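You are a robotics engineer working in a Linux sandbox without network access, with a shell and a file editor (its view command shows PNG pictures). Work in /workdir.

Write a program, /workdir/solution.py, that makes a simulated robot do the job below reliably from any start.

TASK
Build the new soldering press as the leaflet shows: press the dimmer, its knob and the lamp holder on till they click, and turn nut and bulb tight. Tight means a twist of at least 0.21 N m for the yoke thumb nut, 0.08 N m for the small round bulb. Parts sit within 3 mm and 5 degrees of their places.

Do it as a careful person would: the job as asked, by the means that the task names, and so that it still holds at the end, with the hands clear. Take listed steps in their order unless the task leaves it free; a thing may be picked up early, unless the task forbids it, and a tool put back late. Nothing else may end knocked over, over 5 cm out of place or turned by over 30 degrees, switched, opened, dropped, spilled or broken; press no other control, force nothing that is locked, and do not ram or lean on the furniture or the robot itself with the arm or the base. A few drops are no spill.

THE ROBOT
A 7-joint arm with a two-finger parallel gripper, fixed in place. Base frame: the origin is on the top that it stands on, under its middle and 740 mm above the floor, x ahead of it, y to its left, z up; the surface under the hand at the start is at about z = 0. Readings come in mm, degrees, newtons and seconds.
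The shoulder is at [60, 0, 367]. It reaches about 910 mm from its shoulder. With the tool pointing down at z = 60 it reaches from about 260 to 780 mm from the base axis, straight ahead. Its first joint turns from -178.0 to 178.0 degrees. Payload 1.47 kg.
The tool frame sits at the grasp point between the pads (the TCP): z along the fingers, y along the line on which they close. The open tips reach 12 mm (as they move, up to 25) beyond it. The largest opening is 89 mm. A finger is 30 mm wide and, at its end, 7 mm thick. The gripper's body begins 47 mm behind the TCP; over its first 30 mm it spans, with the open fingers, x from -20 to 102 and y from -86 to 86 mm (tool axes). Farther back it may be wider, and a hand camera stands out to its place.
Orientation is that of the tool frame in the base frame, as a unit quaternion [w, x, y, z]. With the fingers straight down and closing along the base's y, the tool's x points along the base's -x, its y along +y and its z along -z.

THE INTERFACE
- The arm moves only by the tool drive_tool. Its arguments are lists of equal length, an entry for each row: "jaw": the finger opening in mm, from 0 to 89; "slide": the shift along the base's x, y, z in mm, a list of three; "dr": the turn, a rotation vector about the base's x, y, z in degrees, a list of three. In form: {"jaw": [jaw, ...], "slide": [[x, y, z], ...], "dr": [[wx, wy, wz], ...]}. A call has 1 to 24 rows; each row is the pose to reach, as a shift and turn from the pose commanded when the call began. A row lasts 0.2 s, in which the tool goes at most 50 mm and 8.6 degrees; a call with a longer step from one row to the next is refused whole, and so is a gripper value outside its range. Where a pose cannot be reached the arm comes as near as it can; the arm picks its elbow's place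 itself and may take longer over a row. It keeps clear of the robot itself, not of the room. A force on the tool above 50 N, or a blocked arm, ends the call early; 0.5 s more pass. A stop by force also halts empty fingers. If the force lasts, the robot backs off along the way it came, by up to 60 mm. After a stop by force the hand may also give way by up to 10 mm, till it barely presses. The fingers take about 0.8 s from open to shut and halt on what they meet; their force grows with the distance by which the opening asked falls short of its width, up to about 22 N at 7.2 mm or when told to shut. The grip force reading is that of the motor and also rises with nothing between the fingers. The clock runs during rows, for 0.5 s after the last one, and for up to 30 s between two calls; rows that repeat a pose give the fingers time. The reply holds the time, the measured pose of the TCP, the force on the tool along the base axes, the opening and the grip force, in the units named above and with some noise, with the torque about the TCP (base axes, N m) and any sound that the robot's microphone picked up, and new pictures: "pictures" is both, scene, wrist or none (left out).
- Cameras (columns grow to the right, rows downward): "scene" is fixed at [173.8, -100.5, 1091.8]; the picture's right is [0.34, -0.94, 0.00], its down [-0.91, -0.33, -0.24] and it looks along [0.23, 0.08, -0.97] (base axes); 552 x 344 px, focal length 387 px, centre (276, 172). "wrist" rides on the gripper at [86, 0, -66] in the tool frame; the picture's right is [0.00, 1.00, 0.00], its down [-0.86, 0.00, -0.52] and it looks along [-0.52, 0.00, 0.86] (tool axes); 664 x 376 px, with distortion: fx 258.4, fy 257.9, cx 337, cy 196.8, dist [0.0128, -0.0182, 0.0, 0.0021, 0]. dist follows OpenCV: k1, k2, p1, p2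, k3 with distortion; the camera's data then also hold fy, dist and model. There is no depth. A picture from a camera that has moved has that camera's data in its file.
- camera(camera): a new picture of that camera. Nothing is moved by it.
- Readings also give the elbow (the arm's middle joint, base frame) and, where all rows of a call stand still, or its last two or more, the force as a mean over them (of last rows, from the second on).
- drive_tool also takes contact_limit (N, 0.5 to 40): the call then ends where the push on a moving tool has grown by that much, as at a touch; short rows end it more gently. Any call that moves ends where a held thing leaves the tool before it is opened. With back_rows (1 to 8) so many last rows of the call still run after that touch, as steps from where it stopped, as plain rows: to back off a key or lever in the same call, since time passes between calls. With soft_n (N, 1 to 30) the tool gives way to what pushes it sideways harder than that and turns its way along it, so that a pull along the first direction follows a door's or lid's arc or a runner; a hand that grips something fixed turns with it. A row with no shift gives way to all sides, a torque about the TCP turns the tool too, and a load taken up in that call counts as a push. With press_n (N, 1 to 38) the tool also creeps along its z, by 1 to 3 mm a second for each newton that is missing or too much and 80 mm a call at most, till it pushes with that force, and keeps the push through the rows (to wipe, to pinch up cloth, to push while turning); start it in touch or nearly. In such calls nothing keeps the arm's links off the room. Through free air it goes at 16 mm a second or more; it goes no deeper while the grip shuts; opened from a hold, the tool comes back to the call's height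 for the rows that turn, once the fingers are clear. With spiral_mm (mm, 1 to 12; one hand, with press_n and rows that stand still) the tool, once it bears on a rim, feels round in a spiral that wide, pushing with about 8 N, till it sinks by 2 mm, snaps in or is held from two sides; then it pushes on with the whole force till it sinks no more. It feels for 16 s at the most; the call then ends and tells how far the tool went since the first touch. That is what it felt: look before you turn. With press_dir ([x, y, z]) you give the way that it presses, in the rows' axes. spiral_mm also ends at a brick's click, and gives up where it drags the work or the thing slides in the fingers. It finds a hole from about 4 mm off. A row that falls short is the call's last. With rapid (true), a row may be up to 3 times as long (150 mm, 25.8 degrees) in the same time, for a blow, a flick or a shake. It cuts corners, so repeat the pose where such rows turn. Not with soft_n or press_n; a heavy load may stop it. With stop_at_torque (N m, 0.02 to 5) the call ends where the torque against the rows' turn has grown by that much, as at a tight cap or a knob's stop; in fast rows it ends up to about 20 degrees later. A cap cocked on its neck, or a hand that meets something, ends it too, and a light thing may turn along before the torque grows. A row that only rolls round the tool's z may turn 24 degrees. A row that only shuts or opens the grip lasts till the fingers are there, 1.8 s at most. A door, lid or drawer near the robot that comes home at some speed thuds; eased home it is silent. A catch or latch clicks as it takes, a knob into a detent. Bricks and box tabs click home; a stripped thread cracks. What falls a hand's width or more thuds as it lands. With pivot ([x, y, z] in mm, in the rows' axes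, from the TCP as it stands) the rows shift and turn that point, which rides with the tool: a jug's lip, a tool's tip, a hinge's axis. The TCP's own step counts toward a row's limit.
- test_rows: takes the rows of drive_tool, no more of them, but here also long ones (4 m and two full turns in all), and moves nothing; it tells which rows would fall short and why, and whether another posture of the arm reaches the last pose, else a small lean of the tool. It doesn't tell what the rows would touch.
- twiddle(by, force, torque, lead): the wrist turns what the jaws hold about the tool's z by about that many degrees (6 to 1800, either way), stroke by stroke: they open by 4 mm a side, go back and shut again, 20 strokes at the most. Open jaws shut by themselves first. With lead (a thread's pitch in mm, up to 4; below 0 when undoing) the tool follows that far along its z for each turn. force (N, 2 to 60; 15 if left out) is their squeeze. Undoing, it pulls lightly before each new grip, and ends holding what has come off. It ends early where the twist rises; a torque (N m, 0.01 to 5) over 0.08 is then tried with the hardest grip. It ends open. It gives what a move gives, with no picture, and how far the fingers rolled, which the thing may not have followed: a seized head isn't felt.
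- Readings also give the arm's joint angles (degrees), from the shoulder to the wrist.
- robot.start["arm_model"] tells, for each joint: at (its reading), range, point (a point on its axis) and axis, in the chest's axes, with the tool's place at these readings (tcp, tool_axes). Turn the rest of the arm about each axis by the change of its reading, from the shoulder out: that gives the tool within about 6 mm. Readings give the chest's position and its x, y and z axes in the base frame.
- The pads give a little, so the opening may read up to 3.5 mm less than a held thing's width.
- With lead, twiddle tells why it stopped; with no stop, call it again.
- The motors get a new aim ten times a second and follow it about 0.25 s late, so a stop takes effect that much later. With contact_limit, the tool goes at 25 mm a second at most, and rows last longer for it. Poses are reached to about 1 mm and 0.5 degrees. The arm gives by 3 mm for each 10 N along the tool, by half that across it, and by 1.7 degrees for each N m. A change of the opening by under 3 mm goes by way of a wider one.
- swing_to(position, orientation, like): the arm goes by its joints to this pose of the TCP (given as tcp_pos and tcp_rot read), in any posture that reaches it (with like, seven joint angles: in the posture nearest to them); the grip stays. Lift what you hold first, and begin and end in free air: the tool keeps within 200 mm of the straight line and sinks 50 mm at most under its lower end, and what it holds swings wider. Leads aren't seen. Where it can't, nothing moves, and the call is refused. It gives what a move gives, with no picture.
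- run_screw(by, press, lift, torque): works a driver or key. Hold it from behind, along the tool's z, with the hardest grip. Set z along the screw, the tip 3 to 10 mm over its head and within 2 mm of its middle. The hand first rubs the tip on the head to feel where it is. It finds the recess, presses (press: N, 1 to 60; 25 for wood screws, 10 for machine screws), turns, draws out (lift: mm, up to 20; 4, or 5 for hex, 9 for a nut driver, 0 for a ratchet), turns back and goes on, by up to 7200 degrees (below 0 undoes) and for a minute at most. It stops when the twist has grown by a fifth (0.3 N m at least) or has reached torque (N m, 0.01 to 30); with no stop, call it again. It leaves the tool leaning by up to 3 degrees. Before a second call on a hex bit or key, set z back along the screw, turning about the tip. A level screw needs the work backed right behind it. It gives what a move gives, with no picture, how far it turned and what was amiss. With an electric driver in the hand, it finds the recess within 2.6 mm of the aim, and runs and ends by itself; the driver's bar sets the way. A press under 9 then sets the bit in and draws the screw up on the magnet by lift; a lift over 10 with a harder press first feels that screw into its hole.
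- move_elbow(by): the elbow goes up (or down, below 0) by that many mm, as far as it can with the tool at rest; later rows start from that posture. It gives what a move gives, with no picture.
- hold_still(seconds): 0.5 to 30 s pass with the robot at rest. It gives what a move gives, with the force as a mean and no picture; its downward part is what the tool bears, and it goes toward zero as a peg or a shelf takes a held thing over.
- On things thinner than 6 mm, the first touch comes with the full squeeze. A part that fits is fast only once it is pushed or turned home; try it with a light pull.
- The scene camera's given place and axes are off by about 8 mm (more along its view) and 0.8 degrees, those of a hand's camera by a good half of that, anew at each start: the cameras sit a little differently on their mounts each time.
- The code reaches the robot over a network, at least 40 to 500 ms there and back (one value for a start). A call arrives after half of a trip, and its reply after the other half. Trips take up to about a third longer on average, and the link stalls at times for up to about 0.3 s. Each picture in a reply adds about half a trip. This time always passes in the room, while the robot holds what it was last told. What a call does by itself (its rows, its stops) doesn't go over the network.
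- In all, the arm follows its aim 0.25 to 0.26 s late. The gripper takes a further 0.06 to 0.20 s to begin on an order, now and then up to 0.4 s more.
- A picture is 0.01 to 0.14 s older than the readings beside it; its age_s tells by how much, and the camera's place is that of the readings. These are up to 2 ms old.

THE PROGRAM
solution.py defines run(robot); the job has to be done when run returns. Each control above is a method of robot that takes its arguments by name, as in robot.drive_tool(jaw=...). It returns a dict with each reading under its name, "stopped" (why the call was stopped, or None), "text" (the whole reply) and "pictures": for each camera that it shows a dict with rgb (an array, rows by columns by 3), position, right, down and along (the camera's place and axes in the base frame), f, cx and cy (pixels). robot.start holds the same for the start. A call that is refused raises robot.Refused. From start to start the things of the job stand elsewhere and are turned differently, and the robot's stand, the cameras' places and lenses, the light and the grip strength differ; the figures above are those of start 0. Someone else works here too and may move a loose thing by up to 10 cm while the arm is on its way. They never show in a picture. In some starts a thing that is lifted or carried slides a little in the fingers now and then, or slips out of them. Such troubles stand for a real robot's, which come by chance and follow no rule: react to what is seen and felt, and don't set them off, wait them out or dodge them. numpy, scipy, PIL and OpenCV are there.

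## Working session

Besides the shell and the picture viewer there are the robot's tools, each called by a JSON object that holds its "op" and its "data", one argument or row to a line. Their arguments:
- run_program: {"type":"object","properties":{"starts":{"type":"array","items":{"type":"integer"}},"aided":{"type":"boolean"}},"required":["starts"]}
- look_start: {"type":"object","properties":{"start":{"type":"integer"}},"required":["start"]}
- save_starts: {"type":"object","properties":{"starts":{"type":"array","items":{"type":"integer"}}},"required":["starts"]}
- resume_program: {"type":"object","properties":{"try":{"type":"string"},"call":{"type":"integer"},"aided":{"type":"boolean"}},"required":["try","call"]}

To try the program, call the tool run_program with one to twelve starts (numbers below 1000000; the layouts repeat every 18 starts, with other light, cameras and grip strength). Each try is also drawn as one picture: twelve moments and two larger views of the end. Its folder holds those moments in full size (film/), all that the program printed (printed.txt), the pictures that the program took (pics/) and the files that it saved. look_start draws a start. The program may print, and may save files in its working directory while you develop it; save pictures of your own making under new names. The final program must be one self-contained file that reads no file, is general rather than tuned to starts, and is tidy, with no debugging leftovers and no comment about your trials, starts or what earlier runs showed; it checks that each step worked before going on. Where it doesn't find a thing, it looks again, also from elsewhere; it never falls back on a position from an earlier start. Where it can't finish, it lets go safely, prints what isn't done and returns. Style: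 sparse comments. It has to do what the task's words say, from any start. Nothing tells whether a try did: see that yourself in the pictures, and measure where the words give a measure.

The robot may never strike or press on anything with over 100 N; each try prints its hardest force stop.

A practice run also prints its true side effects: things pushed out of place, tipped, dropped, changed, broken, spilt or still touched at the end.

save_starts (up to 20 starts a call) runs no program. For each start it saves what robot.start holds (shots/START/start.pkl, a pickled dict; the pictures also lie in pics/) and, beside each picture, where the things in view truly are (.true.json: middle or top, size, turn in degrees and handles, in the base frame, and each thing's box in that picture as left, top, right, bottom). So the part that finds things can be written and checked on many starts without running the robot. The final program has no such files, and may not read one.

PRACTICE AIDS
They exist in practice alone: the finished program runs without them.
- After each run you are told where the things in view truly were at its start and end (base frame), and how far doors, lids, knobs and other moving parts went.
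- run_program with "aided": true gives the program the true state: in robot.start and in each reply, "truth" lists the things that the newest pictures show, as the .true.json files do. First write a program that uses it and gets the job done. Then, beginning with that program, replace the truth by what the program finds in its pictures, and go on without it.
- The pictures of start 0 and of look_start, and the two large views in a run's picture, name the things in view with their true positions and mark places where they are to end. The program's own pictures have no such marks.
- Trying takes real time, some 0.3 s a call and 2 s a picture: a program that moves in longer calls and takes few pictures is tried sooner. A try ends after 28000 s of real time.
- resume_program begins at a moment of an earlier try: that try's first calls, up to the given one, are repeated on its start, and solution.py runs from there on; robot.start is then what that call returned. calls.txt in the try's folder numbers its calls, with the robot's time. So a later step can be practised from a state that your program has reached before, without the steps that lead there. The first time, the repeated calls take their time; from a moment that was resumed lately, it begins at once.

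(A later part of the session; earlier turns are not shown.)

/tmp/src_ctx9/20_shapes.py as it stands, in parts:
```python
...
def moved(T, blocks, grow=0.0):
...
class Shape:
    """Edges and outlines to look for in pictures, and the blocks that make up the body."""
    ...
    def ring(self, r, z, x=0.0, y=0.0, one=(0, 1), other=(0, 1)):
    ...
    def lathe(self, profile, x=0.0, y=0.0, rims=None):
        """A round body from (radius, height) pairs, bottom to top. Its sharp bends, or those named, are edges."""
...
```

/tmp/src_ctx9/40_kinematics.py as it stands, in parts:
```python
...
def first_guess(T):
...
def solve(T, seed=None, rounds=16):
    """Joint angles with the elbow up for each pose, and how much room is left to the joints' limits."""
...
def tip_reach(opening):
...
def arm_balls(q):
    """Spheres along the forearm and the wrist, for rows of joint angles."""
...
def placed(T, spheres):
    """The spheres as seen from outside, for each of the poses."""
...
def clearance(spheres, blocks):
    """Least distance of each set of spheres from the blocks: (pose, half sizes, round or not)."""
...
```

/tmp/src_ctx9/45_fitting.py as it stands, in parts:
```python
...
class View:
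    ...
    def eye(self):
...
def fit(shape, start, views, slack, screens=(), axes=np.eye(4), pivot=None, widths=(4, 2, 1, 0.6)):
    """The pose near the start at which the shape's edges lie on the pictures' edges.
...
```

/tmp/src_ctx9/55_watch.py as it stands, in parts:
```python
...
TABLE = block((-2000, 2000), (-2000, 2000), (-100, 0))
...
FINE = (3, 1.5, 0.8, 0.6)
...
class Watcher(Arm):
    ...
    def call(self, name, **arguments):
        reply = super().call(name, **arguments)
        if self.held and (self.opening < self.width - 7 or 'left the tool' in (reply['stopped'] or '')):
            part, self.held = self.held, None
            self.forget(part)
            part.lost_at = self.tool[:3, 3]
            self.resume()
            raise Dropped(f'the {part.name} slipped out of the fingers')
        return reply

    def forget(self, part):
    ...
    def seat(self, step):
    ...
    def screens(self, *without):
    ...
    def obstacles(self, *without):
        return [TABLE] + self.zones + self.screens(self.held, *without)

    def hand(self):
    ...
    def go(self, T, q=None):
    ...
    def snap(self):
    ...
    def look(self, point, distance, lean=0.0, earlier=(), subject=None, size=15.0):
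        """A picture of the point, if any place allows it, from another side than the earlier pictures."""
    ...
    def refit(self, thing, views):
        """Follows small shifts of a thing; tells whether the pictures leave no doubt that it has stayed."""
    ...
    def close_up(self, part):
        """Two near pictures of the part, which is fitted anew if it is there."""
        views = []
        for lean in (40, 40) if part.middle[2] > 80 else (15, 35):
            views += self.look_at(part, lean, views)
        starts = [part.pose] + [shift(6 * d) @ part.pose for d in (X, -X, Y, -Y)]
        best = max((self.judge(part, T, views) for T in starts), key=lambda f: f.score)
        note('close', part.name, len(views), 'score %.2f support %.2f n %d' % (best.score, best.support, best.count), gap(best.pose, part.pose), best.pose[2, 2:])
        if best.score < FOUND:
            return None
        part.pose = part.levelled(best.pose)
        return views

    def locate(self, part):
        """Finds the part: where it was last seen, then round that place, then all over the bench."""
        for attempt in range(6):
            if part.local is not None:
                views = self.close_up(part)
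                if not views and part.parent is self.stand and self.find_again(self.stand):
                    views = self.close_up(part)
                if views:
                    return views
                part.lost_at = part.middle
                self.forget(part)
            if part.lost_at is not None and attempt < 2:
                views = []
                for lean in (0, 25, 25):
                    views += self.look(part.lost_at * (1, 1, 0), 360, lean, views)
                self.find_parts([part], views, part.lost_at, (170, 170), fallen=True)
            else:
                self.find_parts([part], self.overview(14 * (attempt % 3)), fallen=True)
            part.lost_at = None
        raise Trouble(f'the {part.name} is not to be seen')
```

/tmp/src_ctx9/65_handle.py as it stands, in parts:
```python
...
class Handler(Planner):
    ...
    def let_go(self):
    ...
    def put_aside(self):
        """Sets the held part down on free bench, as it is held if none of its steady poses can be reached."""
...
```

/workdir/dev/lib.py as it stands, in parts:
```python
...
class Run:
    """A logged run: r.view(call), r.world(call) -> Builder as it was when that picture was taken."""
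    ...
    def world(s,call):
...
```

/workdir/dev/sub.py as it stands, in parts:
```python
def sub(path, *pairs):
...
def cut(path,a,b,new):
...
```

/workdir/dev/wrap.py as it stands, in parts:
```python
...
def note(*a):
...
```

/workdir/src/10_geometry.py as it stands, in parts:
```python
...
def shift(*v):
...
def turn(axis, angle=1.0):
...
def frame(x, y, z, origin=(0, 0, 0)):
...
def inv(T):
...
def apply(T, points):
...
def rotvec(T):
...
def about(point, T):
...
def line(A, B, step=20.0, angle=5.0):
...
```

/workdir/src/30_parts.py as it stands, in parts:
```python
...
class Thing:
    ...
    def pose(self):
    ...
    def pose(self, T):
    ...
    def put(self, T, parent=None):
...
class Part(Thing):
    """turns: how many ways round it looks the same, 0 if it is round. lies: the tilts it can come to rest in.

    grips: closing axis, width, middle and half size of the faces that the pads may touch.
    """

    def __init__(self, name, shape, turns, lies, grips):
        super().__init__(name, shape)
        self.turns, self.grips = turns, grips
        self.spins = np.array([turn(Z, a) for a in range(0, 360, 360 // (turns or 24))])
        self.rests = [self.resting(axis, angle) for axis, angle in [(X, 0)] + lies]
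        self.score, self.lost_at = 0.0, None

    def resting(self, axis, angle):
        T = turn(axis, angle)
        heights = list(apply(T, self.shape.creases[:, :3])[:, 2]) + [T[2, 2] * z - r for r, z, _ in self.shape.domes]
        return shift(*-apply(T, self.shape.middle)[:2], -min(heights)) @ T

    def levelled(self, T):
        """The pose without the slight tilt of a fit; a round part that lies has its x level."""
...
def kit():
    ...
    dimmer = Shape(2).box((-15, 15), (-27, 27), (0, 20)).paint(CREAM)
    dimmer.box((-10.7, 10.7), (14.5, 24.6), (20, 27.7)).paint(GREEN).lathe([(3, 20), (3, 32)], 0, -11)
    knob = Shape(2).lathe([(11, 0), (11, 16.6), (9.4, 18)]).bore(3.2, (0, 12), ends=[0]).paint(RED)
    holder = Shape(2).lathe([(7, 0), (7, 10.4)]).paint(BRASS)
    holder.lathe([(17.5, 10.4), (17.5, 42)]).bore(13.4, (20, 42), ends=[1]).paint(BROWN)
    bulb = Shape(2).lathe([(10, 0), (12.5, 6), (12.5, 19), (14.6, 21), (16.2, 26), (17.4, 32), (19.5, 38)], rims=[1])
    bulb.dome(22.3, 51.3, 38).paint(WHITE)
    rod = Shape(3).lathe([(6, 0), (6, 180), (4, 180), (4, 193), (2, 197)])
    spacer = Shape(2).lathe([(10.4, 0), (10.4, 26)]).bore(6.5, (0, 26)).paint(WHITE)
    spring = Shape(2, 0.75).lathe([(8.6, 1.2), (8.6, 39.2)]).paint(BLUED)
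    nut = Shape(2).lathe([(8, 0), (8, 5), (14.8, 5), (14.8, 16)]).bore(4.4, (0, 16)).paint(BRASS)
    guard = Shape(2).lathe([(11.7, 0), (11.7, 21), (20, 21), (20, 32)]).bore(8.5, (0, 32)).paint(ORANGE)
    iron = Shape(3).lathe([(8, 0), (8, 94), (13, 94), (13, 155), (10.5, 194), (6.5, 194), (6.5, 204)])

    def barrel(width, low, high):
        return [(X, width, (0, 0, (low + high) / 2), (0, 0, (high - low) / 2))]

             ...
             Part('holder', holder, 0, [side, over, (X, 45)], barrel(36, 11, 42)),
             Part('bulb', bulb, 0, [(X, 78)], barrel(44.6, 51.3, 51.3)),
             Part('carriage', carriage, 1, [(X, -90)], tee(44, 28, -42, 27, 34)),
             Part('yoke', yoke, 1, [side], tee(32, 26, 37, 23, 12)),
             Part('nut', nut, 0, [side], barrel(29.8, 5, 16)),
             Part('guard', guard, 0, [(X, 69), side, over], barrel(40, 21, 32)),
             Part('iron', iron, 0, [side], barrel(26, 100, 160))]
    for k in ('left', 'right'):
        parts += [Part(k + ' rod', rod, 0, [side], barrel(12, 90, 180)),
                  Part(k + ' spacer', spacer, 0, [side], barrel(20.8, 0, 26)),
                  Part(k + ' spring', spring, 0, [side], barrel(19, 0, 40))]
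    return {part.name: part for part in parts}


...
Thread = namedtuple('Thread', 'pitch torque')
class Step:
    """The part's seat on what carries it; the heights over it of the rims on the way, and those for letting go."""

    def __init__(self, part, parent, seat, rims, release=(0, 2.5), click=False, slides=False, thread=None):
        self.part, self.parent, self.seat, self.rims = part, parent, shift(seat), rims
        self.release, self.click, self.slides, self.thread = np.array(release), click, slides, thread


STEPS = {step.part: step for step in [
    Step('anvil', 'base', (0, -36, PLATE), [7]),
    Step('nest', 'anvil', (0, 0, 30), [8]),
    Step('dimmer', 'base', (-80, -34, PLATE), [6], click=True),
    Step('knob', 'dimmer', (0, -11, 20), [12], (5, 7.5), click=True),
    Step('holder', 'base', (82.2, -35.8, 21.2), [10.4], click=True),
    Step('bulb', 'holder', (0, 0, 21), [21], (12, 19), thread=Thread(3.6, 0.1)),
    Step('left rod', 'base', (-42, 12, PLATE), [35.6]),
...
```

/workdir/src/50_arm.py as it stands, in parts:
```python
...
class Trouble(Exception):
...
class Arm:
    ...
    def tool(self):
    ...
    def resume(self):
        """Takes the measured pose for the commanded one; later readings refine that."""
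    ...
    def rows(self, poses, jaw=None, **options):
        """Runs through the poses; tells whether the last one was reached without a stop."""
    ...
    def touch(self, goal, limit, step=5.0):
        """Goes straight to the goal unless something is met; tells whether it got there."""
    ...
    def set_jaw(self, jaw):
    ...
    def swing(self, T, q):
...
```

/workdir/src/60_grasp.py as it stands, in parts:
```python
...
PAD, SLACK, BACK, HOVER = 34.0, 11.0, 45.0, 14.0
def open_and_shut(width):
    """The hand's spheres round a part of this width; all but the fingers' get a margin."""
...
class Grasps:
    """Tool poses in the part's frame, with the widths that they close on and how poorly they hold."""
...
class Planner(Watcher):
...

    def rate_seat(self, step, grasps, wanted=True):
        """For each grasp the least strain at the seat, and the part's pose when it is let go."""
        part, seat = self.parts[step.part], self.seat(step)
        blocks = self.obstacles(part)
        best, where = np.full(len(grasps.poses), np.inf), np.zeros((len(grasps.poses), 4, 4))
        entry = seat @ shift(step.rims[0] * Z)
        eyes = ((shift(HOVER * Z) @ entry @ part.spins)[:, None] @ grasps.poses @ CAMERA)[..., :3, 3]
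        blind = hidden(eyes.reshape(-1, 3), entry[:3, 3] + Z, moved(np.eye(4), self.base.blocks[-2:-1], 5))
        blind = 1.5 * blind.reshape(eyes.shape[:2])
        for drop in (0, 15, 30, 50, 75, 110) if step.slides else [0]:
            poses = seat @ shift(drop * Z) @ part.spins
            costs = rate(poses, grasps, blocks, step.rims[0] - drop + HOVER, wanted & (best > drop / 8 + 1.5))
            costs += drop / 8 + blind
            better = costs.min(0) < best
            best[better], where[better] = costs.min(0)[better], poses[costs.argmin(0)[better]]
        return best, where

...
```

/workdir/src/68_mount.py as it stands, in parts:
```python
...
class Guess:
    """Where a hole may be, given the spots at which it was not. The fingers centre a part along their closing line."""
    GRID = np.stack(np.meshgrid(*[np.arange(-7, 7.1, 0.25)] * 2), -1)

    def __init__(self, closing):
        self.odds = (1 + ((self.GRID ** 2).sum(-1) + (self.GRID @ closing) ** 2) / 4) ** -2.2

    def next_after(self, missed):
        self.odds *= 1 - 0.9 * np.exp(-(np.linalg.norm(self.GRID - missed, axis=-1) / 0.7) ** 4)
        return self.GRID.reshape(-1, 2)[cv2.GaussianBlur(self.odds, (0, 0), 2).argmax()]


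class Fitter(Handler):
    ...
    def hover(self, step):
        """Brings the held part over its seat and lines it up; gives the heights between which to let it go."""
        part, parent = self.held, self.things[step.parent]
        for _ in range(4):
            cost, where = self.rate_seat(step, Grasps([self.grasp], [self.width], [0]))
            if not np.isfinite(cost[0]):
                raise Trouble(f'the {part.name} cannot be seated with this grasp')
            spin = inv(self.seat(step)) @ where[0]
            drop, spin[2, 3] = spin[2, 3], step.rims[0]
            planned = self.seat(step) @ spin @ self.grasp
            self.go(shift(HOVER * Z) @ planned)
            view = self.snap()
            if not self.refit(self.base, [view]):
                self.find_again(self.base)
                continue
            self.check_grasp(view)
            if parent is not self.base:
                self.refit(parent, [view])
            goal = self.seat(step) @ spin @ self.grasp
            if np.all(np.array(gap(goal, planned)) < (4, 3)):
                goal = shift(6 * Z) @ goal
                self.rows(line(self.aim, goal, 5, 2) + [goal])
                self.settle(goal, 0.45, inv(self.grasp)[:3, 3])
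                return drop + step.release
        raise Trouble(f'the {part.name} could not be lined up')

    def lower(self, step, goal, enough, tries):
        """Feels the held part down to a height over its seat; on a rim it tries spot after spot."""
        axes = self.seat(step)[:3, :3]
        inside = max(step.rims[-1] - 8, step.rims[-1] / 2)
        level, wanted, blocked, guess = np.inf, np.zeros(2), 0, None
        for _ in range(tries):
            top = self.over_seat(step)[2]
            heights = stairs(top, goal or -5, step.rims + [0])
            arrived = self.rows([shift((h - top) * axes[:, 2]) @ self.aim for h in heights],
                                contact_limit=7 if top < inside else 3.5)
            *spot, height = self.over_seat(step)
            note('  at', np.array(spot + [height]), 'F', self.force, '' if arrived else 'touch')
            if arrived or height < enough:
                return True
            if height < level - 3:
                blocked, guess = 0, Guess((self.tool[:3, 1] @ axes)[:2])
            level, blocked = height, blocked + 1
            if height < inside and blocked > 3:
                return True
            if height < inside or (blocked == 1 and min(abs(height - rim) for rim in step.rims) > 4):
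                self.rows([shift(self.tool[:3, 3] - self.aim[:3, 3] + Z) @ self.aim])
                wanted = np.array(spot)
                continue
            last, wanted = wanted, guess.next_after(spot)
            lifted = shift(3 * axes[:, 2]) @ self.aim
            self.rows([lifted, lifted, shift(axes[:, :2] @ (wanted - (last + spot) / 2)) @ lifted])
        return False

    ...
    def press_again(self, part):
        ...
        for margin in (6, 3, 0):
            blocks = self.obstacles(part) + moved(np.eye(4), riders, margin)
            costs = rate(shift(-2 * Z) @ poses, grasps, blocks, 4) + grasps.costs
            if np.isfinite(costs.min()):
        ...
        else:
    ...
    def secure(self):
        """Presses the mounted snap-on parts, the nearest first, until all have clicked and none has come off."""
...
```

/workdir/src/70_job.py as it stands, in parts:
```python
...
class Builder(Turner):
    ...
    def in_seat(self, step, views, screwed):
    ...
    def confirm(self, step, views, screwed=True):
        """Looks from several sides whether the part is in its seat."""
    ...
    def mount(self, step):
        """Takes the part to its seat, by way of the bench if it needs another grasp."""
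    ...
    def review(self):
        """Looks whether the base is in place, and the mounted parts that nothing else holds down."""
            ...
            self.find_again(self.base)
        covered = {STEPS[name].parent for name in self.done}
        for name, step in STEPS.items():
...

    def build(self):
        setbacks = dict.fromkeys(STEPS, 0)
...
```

View /workdir/v/a.png

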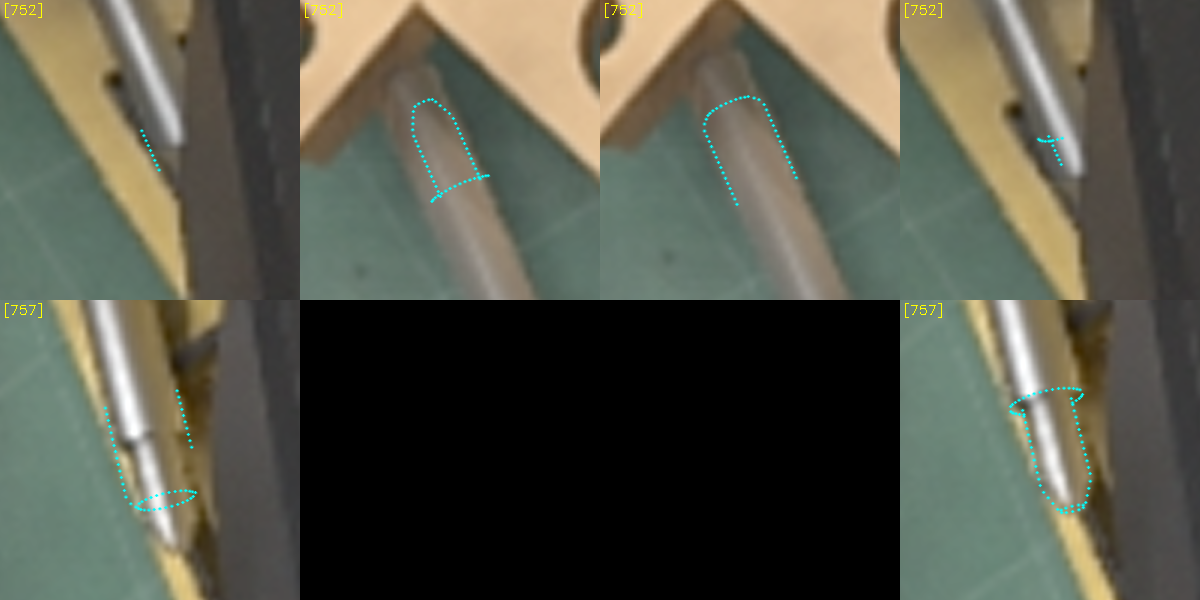

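```bash
cd /workdir && cat > src/69_screw.py <<'E'
# ---------------------------------------------------------------- screwing

WRIST = np.eye(7)[6]
JAW_STEP = 1.3


class Spindle:
    """The tool's poses along a thread, by the angle of the wrist. The wrist is free from first to last."""

    def __init__(self, pose, joints, free, pitch):
        self.pose, self.joints, self.pitch = pose, joints, pitch
        self.first, self.last = max(np.split(free, np.flatnonzero(np.diff(free) > 5) + 1), key=len)[[0, -1]]
        self.middle = (self.first + self.last) / 2
        self.bias = np.zeros(3)

    def at(self, angle, rise=0.0):
        rise -= (angle - self.middle) * self.pitch / 360
        return shift(rise * Z) @ self.pose @ turn(Z, angle), self.joints + angle * WRIST


class Turner(Fitter):
    def spindle(self, step):
        """Finds the thread's axis. Pictures at opposite rolls cancel the errors of the camera's mount."""
        part = self.parts[step.part]
        _, self.width, centre, half = part.grips[0]
        T = frame(Y, X, -Z, apply(self.seat(step), (centre[2] - (half[2] or 8) + tip_reach(self.width)) * Z))
        T = T @ turn(Z, -first_guess(T[None])[0, 6])
        angles = np.arange(-165, 166, 5)
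        poses = np.array([T @ turn(Z, a) for a in angles])
        room = np.min([clearance(placed(shift(up * Z) @ poses, open_and_shut(self.width)), self.obstacles(part))
                       for up in (0, BACK / 2, BACK)], 0)
        free = angles[room > 2.5]
        pairs = [(a, a + 180) for a in free if a + 180 in free]
        if not pairs:
            raise Trouble(f'there is no room to turn the {step.part}')
        spindle, spots = Spindle(T, solve(T)[0][0], free, step.thread.pitch), []
        self.set_jaw(self.width + SLACK)
        for angle in sorted(pairs[len(pairs) // 2], key=lambda a: abs(a - self.joints[6])):
            self.go(*spindle.at(angle, BACK))
            if not self.refit(self.base, [self.snap()]):
                raise Trouble('the base has moved')
            spots.append(apply(self.base.pose, STEPS.get(step.parent, step).seat[:3, 3]))
        spindle.pose[:2, 3] = np.mean(spots, 0)[:2]
        note('spindle', spindle.first, spindle.last, spots[0] - spots[1])
        return spindle

    @contextmanager
    def straddling(self, spindle, angle):
        """The open fingers are round the threaded part at the start, and clear of it afterwards."""
        self.go(*spindle.at(angle, BACK))
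        try:
            if not self.touch(spindle.at(angle)[0], 4):
                raise Trouble('the fingers met something at the thread')
            yield
        finally:
            self.let_go()

    def roll(self, spindle, angle):
        """Turns by the wrist joint alone, which wobbles least."""
        T, joints = spindle.at(angle)
        self.swing(shift(spindle.bias) @ T, joints)

    def land(self, spindle, angle):
        """Rolls the open hand to this angle, again if it comes to rest off the axis."""
        self.set_jaw(self.width + SLACK)
        for k in range(10):
            self.roll(spindle, angle + k % 2 * 2)
            miss = (spindle.pose - self.tool)[:3, 3] * (1, 1, 0)
            if np.all(np.abs(miss @ self.tool[:3, :2]) < (0.6, 0.25)):
                break
            spindle.bias = np.clip(spindle.bias + 0.5 * miss, -1.2, 1.2)
        note('landed', k + 1, miss @ self.tool[:3, :3], spindle.bias)

    def feel(self, spindle):
        """The pinched part pulls the hand onto its axis along the closing line."""
        y = self.tool[:3, 1]
        pull = y @ (self.tool - spindle.pose)[:3, 3] + y @ self.force / 8
        spindle.pose[:3, 3] += 0.5 * y * np.clip(pull, -1, 1)
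        note('  felt', 'j7 %.0f pull %.2f' % (self.joints[6], pull), 'F', self.force @ self.tool[:3, :3], 'grip', self.reading['grasp_force'], 'M %.2f' % self.reading['ft_torque'][2])

    def pinch(self, force):
        for steps in np.arange(np.ceil(force / 3), 6):
            self.rows([self.aim] * 3, self.width - JAW_STEP * steps)
            if self.reading['grasp_force'] > force:
                return
        raise Trouble('there is nothing between the fingers')

    def stroke(self, spindle, angle):
        """A long turn with a light grip; gives the angle turned."""
        angle, pops = min(angle, spindle.last - spindle.first), self.pops
        self.land(spindle, spindle.middle - angle / 2)
        self.pinch(1.2)
        if self.pops > pops:
            return 0
        self.feel(spindle)
        start = self.joints[6]
        self.roll(spindle, spindle.middle + angle / 2)
        return self.joints[6] - start

    def nip(self, spindle, torque):
        """Short turns with a grip whose slipping limits the twist; tells whether the torque was reached."""
        pops, twists = self.pops, [0, 0, 0]
        self.land(spindle, spindle.first)
        self.pinch(6)
        for angle in np.arange(spindle.first + 8, spindle.last, 8):
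            if self.pops > pops or min(twists[-3:]) > torque:
                break
            self.feel(spindle)
            self.roll(spindle, angle)
            twists.append(self.reading['ft_torque'][2])
        note('nip', np.array(twists[3:]) * 10)
        return self.pops == pops and min(twists[-3:]) > torque

    def screw_bulb(self, step):
        """A slight push on the bulb unclips the holder, the more easily once the bulb is home."""
        height = (inv(self.seat(step)) @ self.parts['bulb'].pose)[2, 3]
        left, strokes = min(height - 1.5, 5.8) * 360 / step.thread.pitch, 0
        while strokes < 25:
            self.secure()
            spindle, pops = self.spindle(step), self.pops
            with self.straddling(spindle, spindle.first):
                while self.pops == pops and strokes < 25:
                    strokes += 1
                    if left > 30:
                        left -= self.stroke(spindle, left)
                    elif self.nip(spindle, step.thread.torque):
                        return
        raise Trouble('the bulb does not come tight')

    def screw_nut(self, step):
        pitch, torque = step.thread
        spindle = self.spindle(step)
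        with self.straddling(spindle, spindle.middle):
            for _ in range(6):
                stop = self.call('twiddle', by=1800, force=15, torque=torque, lead=pitch)['stopped']
                self.resume()
                if stop:
                    break
        if 'rose to the torque' not in (stop or ''):
            raise Trouble(f'the nut does not come tight: {stop}')
E
cat > /tmp/e.py <<'E'
exec(open('/workdir/dev/sub.py').read())
sub('src/30_parts.py',
("""    grips: closing axis, width, middle and half size of the faces that the pads may touch.
    \"\"\"

    def __init__(self, name, shape, turns, lies, grips):
        super().__init__(name, shape)
        self.turns, self.grips = turns, grips
""","""    grips: closing axis, width, middle and half size of the faces that the pads may touch.
    ends: the shapes of its ends, if these look alike from afar.
    \"\"\"

    def __init__(self, name, shape, turns, lies, grips, ends=()):
        super().__init__(name, shape)
        self.turns, self.grips, self.ends = turns, grips, ends
"""),
("        self.score, self.lost_at = 0.0, None\n","        self.score, self.lost_at, self.ghost = 0.0, None, []\n"),
("""    spacer = Shape(2).lathe""","""    rod_ends = [Shape(1).lathe([(4.6, 0), (6, 1.4), (6, 17)], rims=[1]),
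                Shape(1).lathe([(4, 180), (4, 193), (2, 197)], rims=[3]).ring(6, 180, one=(1, 0))]
    spacer = Shape(2).lathe"""),
("barrel(12, 90, 180)),","barrel(12, 90, 180), rod_ends),"),
("""    \"\"\"The part's seat on what carries it; the heights over it of the rims on the way, and those for letting go.\"\"\"

    def __init__(self, part, parent, seat, rims, release=(0, 2.5), click=False, slides=False, thread=None):
        self.part, self.parent, self.seat, self.rims = part, parent, shift(seat), rims
""","""    \"\"\"The part's seat on what carries it; the heights over it of the rims on the way, and those for letting go.

    play: how far off its hole the part may be and still go in.
    \"\"\"

    def __init__(self, part, parent, seat, rims, release=(0, 2.5), play=0.7, click=False, slides=False, thread=None):
        self.part, self.parent, self.seat, self.rims, self.play = part, parent, shift(seat), rims, play
"""),
("[21], (12, 19), thread=Thread(3.6, 0.1))","[21], (12, 17), 1.8, thread=Thread(3.6, 0.1))"))
sub('src/68_mount.py',
("""    def __init__(self, closing):
        self.odds = (1 + ((self.GRID ** 2).sum(-1) + (self.GRID @ closing) ** 2) / 4) ** -2.2

    def next_after(self, missed):
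        self.odds *= 1 - 0.9 * np.exp(-(np.linalg.norm(self.GRID - missed, axis=-1) / 0.7) ** 4)
        return self.GRID.reshape(-1, 2)[cv2.GaussianBlur(self.odds, (0, 0), 2).argmax()]
""","""    def __init__(self, closing, play):
        self.odds = (1 + ((self.GRID ** 2).sum(-1) + (self.GRID @ closing) ** 2) / 8) ** -2.2
        self.play = play

    def next_after(self, missed):
        self.odds *= 1 - 0.9 * np.exp(-np.linalg.norm(self.GRID - np.divide(missed, self.play), axis=-1) ** 4)
        return self.play * self.GRID.reshape(-1, 2)[cv2.GaussianBlur(self.odds, (0, 0), 2).argmax()]
"""),
("np.arange(-7, 7.1, 0.25)","np.linspace(-10, 10, 57)"),
("Guess((self.tool[:3, 1] @ axes)[:2])","Guess((self.tool[:3, 1] @ axes)[:2], step.play)"))
sub('src/55_watch.py',
("""        return [TABLE] + self.zones + self.screens(self.held, *without)
""","""        ghosts = [b for part in self.parts.values() if part.local is None for b in part.ghost]
        return [TABLE] + self.zones + ghosts + self.screens(self.held, *without)
"""),
("""            self.forget(part)
            part.lost_at = self.tool[:3, 3]
""","""            self.forget(part)
            part.lost_at, part.ghost = self.tool[:3, 3], []
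"""),
("""        part.pose = part.levelled(best.pose)
        return views
""","""        part.pose = part.levelled(best.pose)
        if part.ends and part.pose[2, 2] < 0.9:
            self.tell_ends_apart(part, views)
        return views

    def tell_ends_apart(self, part, views):
        for end in part.ends:
            views = views + self.look(apply(part.pose, end.middle), 140, 10, subject=part, size=8)

        def support(T):
            return sum(max(fit(end, T @ shift(d * Z), views, (0.5, 0.5, 2, 0.1, 0.1, 0.1), self.screens(part), T,
                               widths=FINE[1:]).support for d in range(-8, 9, 4)) for end in part.ends)

        note('ends', len(views), support(part.pose) * 10, support(part.pose @ about(part.shape.middle, turn(X, 180))) * 10)
        part.pose = max(part.pose, part.pose @ about(part.shape.middle, turn(X, 180)), key=support)
"""),
("""                part.lost_at = part.middle
                self.forget(part)
""","""                part.lost_at, part.ghost = part.middle, moved(np.eye(4), part.blocks, 25)
                self.forget(part)
"""))
cut('src/70_job.py',"        covered = {STEPS[name]","    def build(self):","""        for name, step in reversed(STEPS.items()):
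            part, screwed = self.parts[name], name in self.done
            covered = any(rider.parent is part for rider in self.parts.values())
            if part.parent is self.things[step.parent] and not covered and not step.slides:
                if not self.in_seat(step, views, screwed) and not self.confirm(step, [], screwed):
                    part.put(part.pose)
                    self.done.discard(name)

    def recover(self, trouble):
        self.resume()
        if self.held:
            self.put_aside()
        if isinstance(trouble, Dropped):
            self.set_jaw(self.width + SLACK)
            self.touch(self.aim @ shift(-BACK * Z), 8)
        self.review()

""")
E
python /tmp/e.py && python dev/build.py && bash dev/show.sh 24 1 | awk '/===== guard/{f=1} f' | head -60 | cut -c1-170; ls runs | grep -E "start5$"
```

```text
2206 lines
1145/1971s ===== guard
1151/1978s close guard 2 score 0.82 support 0.66 n 261 (2.0 1.8) [1.0 -1.2]
1151/1978s plan guard slant 20 hold 1.5 take 0.9 ahead 10.8 stage [0.0 5.5 41.6]
1155/1985s before guard score 0.71 support 0.65 n 151 (2.9 0.3) (0.1 0.3)
1158/1990s closed 40.0 40 28.2 [-0.0 -0.2 0.1]
1159/1990s held guard 0.36 [-0.5 -0.1 -0.3]
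1164/1999s in hand guard n 135 0.43 [-0.4 -0.1 -0.1] 0.1 0.42 [-0.4 -0.1 -0.2] 0.2 0.42 [-0.5 -0.0 -0.4] 1.6 
1164/1999s held guard 0.43 [-0.4 -0.1 -0.1]
1174/2012s close guard 2 score 0.86 support 0.64 n 263 (0.6 1.1) [1.0 -1.0]
1174/2012s plan guard slant 0 hold 2.5 take 0.1 ahead 1.9  [0.0 0.0 46.6]
1179/2018s before guard score 0.69 support 0.63 n 135 (2.8 0.7) (0.2 0.7)
1183/2024s closed 38.8 40 27.6 [-0.1 -0.2 0.2]
1184/2024s held guard 0.57 [-0.2 0.1 0.2]
TROUBLE guard: the guard cannot be seated with this grasp
1188/2030s in hand guard n 117 0.47 [-0.3 -0.0 0.1] -0.0 0.48 [-0.4 -0.0 0.2] -0.1 0.50 [-0.6 0.0 0.3] -0.8 
1188/2030s held guard 0.48 [-0.4 -0.0 0.2]
1192/2036s ===== guard
1199/2043s close guard 2 score 0.81 support 0.64 n 258 (1.3 0.6) [1.0 -1.5]
1199/2043s plan guard slant 0 hold 2.5 take 0.1 ahead 1.9  [0.0 0.0 46.6]
1205/2052s before guard score 0.55 support 0.47 n 136 (0.7 0.3) (0.2 0.5)
1211/2059s closed 40.1 40 28.2 [0.1 -0.3 0.1]
1212/2059s held guard 0.44 [-0.5 -0.1 -0.1]
TROUBLE guard: the guard cannot be seated with this grasp
1216/2066s in hand guard n 129 0.57 [0.3 -0.2 0.7] -0.2 0.62 [-0.2 -0.3 1.2] -0.5 0.65 [-0.7 -0.3 1.8] -0.9 
1216/2066s held guard 0.62 [-0.2 -0.3 1.2]
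1220/2072s ===== guard
1228/2080s close guard 2 score 0.89 support 0.62 n 252 (2.1 0.2) [1.0 -1.5]
1228/2080s plan guard slant 0 hold 2.5 take 0.1 ahead 1.9  [0.0 0.0 46.6]
1234/2088s before guard score 0.69 support 0.64 n 135 (2.1 0.7) (0.4 0.7)
1238/2094s closed 40.1 40 27.6 [-0.1 -0.1 0.5]
1239/2094s held guard 0.51 [-0.5 -0.0 -0.2]
TROUBLE guard: the guard cannot be seated with this grasp
1243/2098s in hand guard n 129 0.53 [-0.1 0.2 0.2] 0.0 0.55 [-0.3 0.2 0.5] -0.1 0.57 [-0.6 0.2 0.8] -1.0 
1243/2098s held guard 0.55 [-0.3 0.2 0.5]
1247/2105s ===== iron
1254/2113s close iron 2 score 1.00 support 0.75 n 243 (0.4 0.0) [1.0 35.8]
1254/2113s plan iron slant 20 hold 1.1 take 0.3 ahead 0.3  [0.0 -5.8 162.5]
1259/2125s before iron score 0.90 support 0.65 n 102 (2.6 0.4) (0.3 0.1)
1267/2134s closed 26.7 26 27.6 [-0.1 -0.2 0.5]
1268/2134s held iron 0.45 [0.2 0.2 0.0]
1272/2143s refit base 0.00 n 0 [0.0 0.0 0.0] [0.0 0.0 0.0]
1272/2143s in hand iron n 135 0.39 [0.2 -0.0 0.0] 0.1 0.39 [0.3 -0.0 -0.1] 0.1 0.38 [0.1 -0.0 0.3] 0.4 
1272/2143s held iron 0.39 [0.3 -0.0 -0.1]
1272/2143s refit guard 0.57 n 79 [0.3 0.2 -0.0] [-0.0 0.0 -0.0]
1275/2150s   at [-0.8 0.4 63.6] F [-0.2 -0.8 -0.1] touch
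1277/2152s   at [-0.3 -0.2 63.5] F [-0.6 0.4 0.6] touch
1279/2154s   at [-0.4 0.6 63.8] F [-0.3 0.0 0.5] touch
1281/2156s   at [-0.6 1.1 63.8] F [0.4 -0.9 0.3] touch
1283/2159s HEARD thud, thud in drive_tool
1287/2163s seated? iron score 0.34 support 0.09 n 275 [5.5 3.7 94.4] tilt 1.7
1290/2167s seated? iron score 0.32 support 0.07 n 251 [-0.6 -1.3 94.7] tilt 0.4
1293/2170s seated? iron score 0.31 support 0.06 n 214 [0.2 1.1 94.3] tilt 0.3
TROUBLE iron: the iron is not in its seat
1293/2170s ===== iron
1299/2176s close iron 2 score -0.15 support 0.07 n 308 (8.9 1.7) [1.0 0.2]
1308/2187s found iron 0.50
1325/2207s found iron 0.52
1341/2231s found iron 0.57
1360/2262s found iron 0.56
1377/2287s found iron 0.52
008_start5
```

```bash
cd /workdir && cat > dev/t21.py <<'E'
exec(open('/workdir/dev/lib.py').read())
r=Run(24,1)
b=r.world(1188); step=STEPS['guard']; p=b.parts['guard']
print(b.held and b.held.name, b.grasp, b.width)
seat=b.seat(step); print(seat, inv(b.base.pose)@seat)
for n,t in b.things.items():
    if t.local is not None: print(n,t.parent and t.parent.name,(inv(b.base.pose)@t.pose)[:3,3], rotvec(inv(b.base.pose)@t.pose))
blocks=b.obstacles(p); hand=open_and_shut(b.width)
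for G in (b.grasp, frame(Y,X,-Z,46.6*Z)):
  print(b.rate_seat(step,Grasps([G],[40],[0]))[0])
  for S in seat@p.spins:
    T=S@G
    print(np.round((inv(b.base.pose)@T)[:3,0],2), [round(float(clearance(placed(shift(u*Z)@T@shift(-k*Z),hand),blocks)[0]),1) for u,k in ((0,0),(35,0),(0,45))], solve(T)[1], clearance(arm_balls(solve(T)[0]),blocks))
E
python dev/t21.py | cut -c1-220
```

```text
guard [[ 0.    1.    0.   -0.09]
 [ 1.   -0.    0.    0.39]
 [ 0.    0.   -1.   46.45]
 [ 0.    0.    0.    1.  ]] 40
[[ -0.7    0.71  -0.   486.57]
 [ -0.71  -0.7   -0.   155.33]
 [ -0.    -0.     1.   134.01]
 [  0.     0.     0.     1.  ]] [[  1.    -0.    -0.     0.92]
 [  0.     1.     0.   -36.13]
 [  0.    -0.     1.   134.34]
 [  0.     0.     0.     1.  ]]
base None [0. 0. 0.] [0. 0. 0.]
stand None [-224.02   56.25   -0.  ] [-0.02 -0.07  4.34]
rack None [256.24 124.73   0.59] [-0.02 -0.08 -0.12]
leaflet None [ -0.02 258.56   0.21] [-0.03 -0.07 -0.01]
anvil base [  0.43 -36.14  19.32] [ -0.09  -0.08 179.99]
nest anvil [ -0.13 -36.29  49.84] [ 0.02 -0.02  0.42]
dimmer base [-80.3  -34.42  19.6 ] [ 0.03 -0.08  0.69]
knob dimmer [-80.04 -44.82  40.78] [ -0.01   0.02 -14.31]
holder base [ 82.24 -36.97  21.9 ] [ -0.02  -0.   165.15]
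bulb holder [ 82.18 -35.94  43.43] [  0.    -0.02 -29.87]
carriage base [  0.73  11.86 121.28] [-0.06 -0.01  0.23]
yoke base [  0.34  12.77 199.77] [-0.05 -0.05  0.26]
nut base [ -0.15  56.62 219.06] [-0.02 -0.07 -0.01]
guard None [  14.81 -269.98   19.7 ] [-0.11 -0.08 59.7 ]
iron stand [-231.63  155.97   35.95] [-0.02 -0.07  4.34]
left rod base [-42.2   12.42  19.86] [ -0.01  -0.09 150.  ]
left spacer left rod [-42.01  12.14  55.81] [  0.04   0.03 150.  ]
left spring left rod [-41.86  12.62  81.61] [ -0.01  -0.02 -15.  ]
right rod base [42.24 12.   19.74] [  0.02  -0.09 180.  ]
right spacer right rod [41.43 11.92 55.73] [ -0.03  -0.01 -60.  ]
right spring right rod [41.54 12.49 81.66] [ -0.03   0.06 120.  ]
[inf]
[-0.  1. -0.] [-3.3, 18.5, 19.7] [44.84] [60.]
[-0.26  0.96 -0.  ] [-1.8, 10.9, 12.4] [44.85] [60.]
[-0.5   0.86 -0.  ] [-2.1, 4.4, 6.3] [44.85] [60.]
[-0.71  0.7  -0.  ] [-8.9, -0.2, 2.3] [44.85] [60.]
[-0.87  0.5   0.  ] [-13.5, -2.5, 0.4] [44.84] [60.]
[-0.97  0.25  0.  ] [-15.6, -3.0, 1.0] [44.84] [60.]
[-1. -0.  0.] [-15.0, -1.9, 3.2] [44.83] [60.]
[-0.96 -0.26  0.  ] [-15.4, -2.9, 1.2] [44.82] [60.]
[-0.86 -0.5   0.  ] [-13.2, -2.3, 0.8] [44.81] [60.]
[-0.7  -0.71  0.  ] [-8.4, 0.3, 2.8] [44.79] [60.]
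[-0.5  -0.87  0.  ] [-1.5, 5.0, 6.9] [44.78] [60.]
[-0.25 -0.97  0.  ] [0.8, 11.6, 13.0] [44.77] [60.]
[ 0. -1.  0.] [1.1, 19.3, 20.5] [44.77] [60.]
[ 0.26 -0.96  0.  ] [0.8, 11.6, 13.0] [37.63] [60.]
[ 0.5  -0.86  0.  ] [-1.6, 4.9, 6.9] [22.63] [60.]
[ 0.71 -0.7   0.  ] [-8.5, 0.1, 2.6] [7.64] [60.]
[ 0.87 -0.5   0.  ] [-13.3, -2.4, 0.7] [-7.36] [60.]
[ 0.97 -0.25  0.  ] [-15.6, -3.0, 1.0] [-1.65] [60.]
[1. 0. 0.] [-15.2, -2.0, 3.0] [13.34] [60.]
[0.96 0.26 0.  ] [-15.7, -3.1, 0.8] [28.34] [60.]
[0.86 0.5  0.  ] [-13.7, -2.7, 0.3] [43.33] [60.]
[0.7  0.71 0.  ] [-9.1, -0.3, 2.1] [44.81] [60.]
[ 0.5   0.87 -0.  ] [-2.3, 4.3, 6.2] [44.82] [60.]
[ 0.25  0.97 -0.  ] [-1.4, 10.8, 12.3] [44.83] [60.]
[1.86]
[-0.  1. -0.] [-3.2, 18.9, 20.1] [44.81] [60.]
[-0.26  0.96 -0.  ] [-1.7, 11.2, 12.7] [44.81] [60.]
[-0.5   0.86 -0.  ] [-1.9, 4.7, 6.6] [44.81] [60.]
[-0.71  0.7  -0.  ] [-8.7, 0.0, 2.4] [44.81] [60.]
[-0.87  0.5  -0.  ] [-13.4, -2.4, 0.5] [44.81] [60.]
[-0.97  0.25 -0.  ] [-15.6, -2.9, 1.0] [44.81] [60.]
[-1. -0. -0.] [-15.1, -1.9, 3.1] [44.81] [60.]
[-0.96 -0.26  0.  ] [-15.6, -2.9, 1.0] [44.81] [60.]
[-0.86 -0.5   0.  ] [-13.4, -2.4, 0.5] [44.81] [60.]
[-0.7  -0.71  0.  ] [-8.7, 0.0, 2.4] [44.81] [60.]
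[-0.5  -0.87  0.  ] [-1.9, 4.7, 6.6] [44.81] [60.]
[-0.25 -0.97  0.  ] [1.0, 11.2, 12.7] [44.81] [60.]
[ 0. -1.  0.] [1.2, 18.9, 20.1] [44.81] [60.]
[ 0.26 -0.96  0.  ] [1.0, 11.2, 12.7] [37.66] [60.]
[ 0.5  -0.86  0.  ] [-1.9, 4.7, 6.6] [22.66] [60.]
[ 0.71 -0.7   0.  ] [-8.7, 0.0, 2.4] [7.66] [60.]
[ 0.87 -0.5   0.  ] [-13.4, -2.4, 0.5] [-7.34] [60.]
[ 0.97 -0.25  0.  ] [-15.6, -2.9, 1.0] [-1.66] [60.]
[1. 0. 0.] [-15.1, -1.9, 3.1] [13.34] [60.]
[ 0.96  0.26 -0.  ] [-15.6, -2.9, 1.0] [28.34] [60.]
[ 0.86  0.5  -0.  ] [-13.4, -2.4, 0.5] [43.34] [60.]
[ 0.7   0.71 -0.  ] [-8.7, 0.0, 2.4] [44.81] [60.]
[ 0.5   0.87 -0.  ] [-1.9, 4.7, 6.6] [44.81] [60.]
[ 0.25  0.97 -0.  ] [-1.3, 11.2, 12.7] [44.81] [60.]
```

```bash
cd /workdir && cat > /tmp/e.py <<'E'
exec(open('/workdir/dev/sub.py').read())
sub('src/60_grasp.py',
("def rate_seat(self, step, grasps, wanted=True):","def rate_seat(self, step, grasps, wanted=True, margin=0.0):"),
("""        blocks = self.obstacles(part)
        best, where""","""        blocks = moved(np.eye(4), self.obstacles(part), margin)
        best, where"""))
sub('src/68_mount.py',
("""            cost, where = self.rate_seat(step, Grasps([self.grasp], [self.width], [0]))
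            if not np.isfinite(cost[0]):
                raise""","""            for margin in (0, -2):
                cost, where = self.rate_seat(step, Grasps([self.grasp], [self.width], [0]), margin=margin)
                if np.isfinite(cost[0]):
                    break
            else:
                raise"""))
E
python /tmp/e.py; cat src/40_kinematics.py; ls shots 2>/dev/null | head -30; ls shots/5 shots/5/pics
```

```text
# ---------------------------------------------------------------- the arm's shape

SHOULDER = np.array([60.0, 0, 367])
LINKS = {2: (52.5, 0, 293), 3: (-77.5, 0, 342.5), 5: (-76, 0, 246.8)}
JOINT_LOW = np.array([-170, -110, -170, 32, -170, -88, -168.0])
JOINT_HIGH = np.array([170, 112, 170, 176, 170, 170, 168.0])
ROBOT = [block((-140, 140), (-132, 220), (66, 102)), post(115, (0, 70)), post(70, (100, 430), 60, 0),
         post(45, (100, 1400), -102, 170)]
CAMERA = frame(Y, unit([-0.856, 0, -0.517]), unit([-0.517, 0, 0.856]), (86.4, 0, -66.2))


def chain(q):
    """Joint frames, joint places and tool poses for rows of joint angles."""
    q = np.radians(np.atleast_2d(q))
    n = len(q)
    R, p = np.tile(np.eye(3), (n, 1, 1)), np.tile(SHOULDER, (n, 1))
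    frames, places = [], []
    for i in range(7):
        a, b = (2, 0) if i % 2 else (0, 1)
        c, s = np.cos(q[:, i, None]), np.sin(q[:, i, None])
        R, old = R.copy(), R
        R[:, :, a] = c * old[:, :, a] + s * old[:, :, b]
        R[:, :, b] = c * old[:, :, b] - s * old[:, :, a]
        frames.append(R)
        places.append(p)
        if i in LINKS:
            p = p + R @ np.array(LINKS[i], float)
    tool = np.tile(np.eye(4), (n, 1, 1))
    tool[:, :3, :3], tool[:, :3, 3] = R * [-1, -1, 1], p
    return frames, places, tool


def first_guess(T):
    z = T[:, :3, 2]
    w = T[:, :3, 3] - 246.8 * z - SHOULDER
    out = unit(w * [1, 1, 0])
    side = np.cross(Z, out)
    x6 = unit(np.cross(side, z))
    w = w + 76 * x6
    a, b = 297.7, 351.2
    d = np.clip(np.linalg.norm(w, axis=1), 100, 640)
    bend = np.arccos((d * d - a * a - b * b) / (2 * a * b))
    lean = np.arctan2((w * out).sum(1), w[:, 2]) - np.arctan2(b * np.sin(bend), a + b * np.cos(bend))
    q = np.zeros((len(T), 7))
    q[:, 0] = np.degrees(np.arctan2(out[:, 1], out[:, 0]))
    q[:, 1] = np.degrees(lean) - 10.2
    q[:, 3] = np.degrees(bend) + 22.9
    q[:, 5] = np.degrees(np.arctan2((z * out).sum(1), z[:, 2])) % 360 - q[:, 1] - q[:, 3]
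    x7 = -T[:, :3, 0]
    q[:, 6] = np.degrees(np.arctan2((x7 * np.cross(z, x6)).sum(1), (x7 * x6).sum(1)))
    return q


def solve(T, seed=None, rounds=16):
    """Joint angles with the elbow up for each pose, and how much room is left to the joints' limits."""
    T = np.asarray(T).reshape(-1, 4, 4)
    q = first_guess(T) if seed is None else np.broadcast_to(seed, (len(T), 7)).copy()
    for k in range(rounds + 1):
        frames, places, tool = chain(q)
        e = np.hstack([(T[:, :3, 3] - tool[:, :3, 3]) / 300,
                       0.5 * np.cross(tool[:, :3, :3], T[:, :3, :3], axis=1).sum(2)])
        if k == rounds:
            break
        axes = np.stack([R[:, :, 1 if i % 2 else 2] for i, R in enumerate(frames)], 1)
        arms = tool[:, None, :3, 3] - np.stack(places, 1)
        J = np.concatenate([np.cross(axes, arms) / 300, axes], 2)
        pull = -np.radians(q) * [0, 0, 0.4, 0, 0.12, 0, 0] * (k < rounds - 4)
        rest = e - np.einsum('nij,ni->nj', J, pull)
        step = pull + (J @ np.linalg.solve(J.transpose(0, 2, 1) @ J + 4e-4 * np.eye(6), rest[..., None]))[..., 0]
        q = q + np.degrees(step) / np.maximum(1, np.abs(step).max(1, keepdims=True) / 0.4)
    room = np.minimum(q - JOINT_LOW, JOINT_HIGH - q).min(1)
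    facing = (tool[:, :3, :3] * T[:, :3, :3]).sum((1, 2)) > 2.9
    return q, np.where((np.abs(e).max(1) < 0.004) & facing, room, -99.0)


def tip_reach(opening):
    return np.interp(opening, [0, 10, 20, 35, 50, 70, 89], [24.8, 25.3, 25.3, 24.7, 22.9, 18.8, 12.4])


def balls(xs, ys, zs, r):
    return [(x, y, z, r) for x in xs for y in ys for z in zs]


def hand_balls(opening):
    """Spheres that fill the fingers and the hand, in tool axes."""
    y, z = opening / 2, tip_reach(opening)
    finger = (balls((-12, -6, 0, 6, 12), [y + 3.5], (z - 3.2, z - 9, z - 15), 3.7)
              + balls((-15, 15), (y + 1, y + 6), [z - 0.5], 0.5)
              + balls((-10, 0, 10), [y + 6.5], (z - 22, z - 30, z - 38), 7)
              + balls((-7, 7), [y + 13], [z - 50], 11)
              + balls((-4, 4), [y + 21], [z - 67], 13)
              + balls([0], [np.interp(opening, [0, 89], [43, 74])], [np.interp(opening, [0, 89], [-58, -80])], 14))
    finger = np.array(finger)
    body = (balls((-10, 10), (-36, -18, 0, 18, 36), [-61], 15)
            + balls([0], (-24, 0, 24), [-84], 28) + balls([0], (-18, 18), [-115], 34)
            + balls([0], [0], (-150, -180), 46) + balls([0], (-42, 42), [-172], 14)
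            + balls([-44], (-8, 8), (-95, -112, -130), 15)
            + [(90, 0, -78, 23), (66, 0, -104, 11), (48, 0, -118, 12)])
    return np.vstack([finger, finger * [1, -1, 1, 1], body])


def arm_balls(q):
    """Spheres along the forearm and the wrist, for rows of joint angles."""
    frames, places, _ = chain(q)
    spots = [(3, (0, 0, 0), 62), (3, (-60, 0, 50), 56), (3, (-77, 0, 110), 52), (3, (-77, 0, 160), 52),
             (4, (0, 0, -130), 58), (4, (0, 0, -70), 66), (4, (0, 45, 0), 46), (4, (0, -45, 0), 46),
             (5, (0, 0, 0), 50), (5, (-76, 0, 0), 50), (5, (-76, 0, 45), 46), (5, (-38, 0, 20), 48)]
    return np.stack([np.column_stack([places[j] + frames[j] @ np.array(p, float), np.full(len(places[j]), r)])
                     for j, p, r in spots], 1)


def placed(T, spheres):
    """The spheres as seen from outside, for each of the poses."""
    T = np.asarray(T).reshape(-1, 4, 4)
    centres = spheres[:, :3] @ T[:, :3, :3].transpose(0, 2, 1) + T[:, None, :3, 3]
    return np.concatenate([centres, np.broadcast_to(spheres[:, 3:], centres.shape[:2] + (1,))], 2)


def clearance(spheres, blocks):
    """Least distance of each set of spheres from the blocks: (pose, half sizes, round or not)."""
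    best = np.full(len(spheres), 60.0)
    if not len(spheres):
        return best
    flat = spheres.reshape(-1, 4).astype(np.float32)
    owner = np.repeat(np.arange(len(spheres)), spheres.shape[1])
    low, high = (flat[:, :3] - flat[:, 3:] - 25).T.copy(), (flat[:, :3] + flat[:, 3:] + 25).T.copy()
    for T, half, is_round in blocks:
        span = np.abs(T[:3, :3]) @ half
        a, b = T[:3, 3] - span, T[:3, 3] + span
        near = np.flatnonzero((low[2] < b[2]) & (low[0] < b[0]) & (high[0] > a[0])
                              & (low[1] < b[1]) & (high[1] > a[1]))
        if not len(near):
            continue
        d = np.abs((flat[near, :3] - T[:3, 3]) @ T[:3, :3])
        d = np.column_stack([np.hypot(d[:, 0], d[:, 1]), d[:, 2]]) - half[1:] if is_round else d - half
        dist = np.linalg.norm(np.maximum(d, 0), axis=1) + np.minimum(d.max(1), 0) - flat[near, 3]
        np.minimum.at(best, owner[near], dist)
    return best


def camera_pose(target, direction, distance, roll=0.0):
    """Tool pose whose camera sees the target in the middle; at roll 0 the picture's top is away from the robot."""
    along = unit(direction)
    out = unit((np.asarray(target) - SHOULDER) * [1, 1, 0])
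    right = unit(np.cross(along, apply(turn(Z, roll), out)))
    return frame(right, np.cross(along, right), along, target - distance * along) @ inv(CAMERA)


0
1
10
11
12
13
14
15
16
17
2
3
4
5
6
7
8
9
shots/5:
pics
start.pkl

shots/5/pics:
000_scene.json
000_scene.png
000_scene.true.json
000_wrist.json
000_wrist.png
000_wrist.true.json
```

{"op": "look_start", "data": {
  "start": 5
}}

```text
t: 0.0
tcp_pos: [401.8, -271.7, 312.5]
tcp_rot: [0.0, 0.0, 1.0, 0.0]
ft_force: [-0.4, -1.5, 0.7]
ft_torque: [0.02, -0.04, 0.01]
opening: 88.9
grasp_force: 0.1
joint angles: [-43.7, -5.3, 5.0, 125.3, 0.5, 59.9, 141.1]
elbow: [82.7, -16.1, 662.7]
chest position: [-0.0, -0.0, 367.0]
chest axes: [[1.0, 0.0, 0.0], [0.0, 1.0, 0.0], [0.0, 0.0, 1.0]]
pictures: runs/029_start5/pics/000_scene.png, runs/029_start5/pics/000_wrist.png
```

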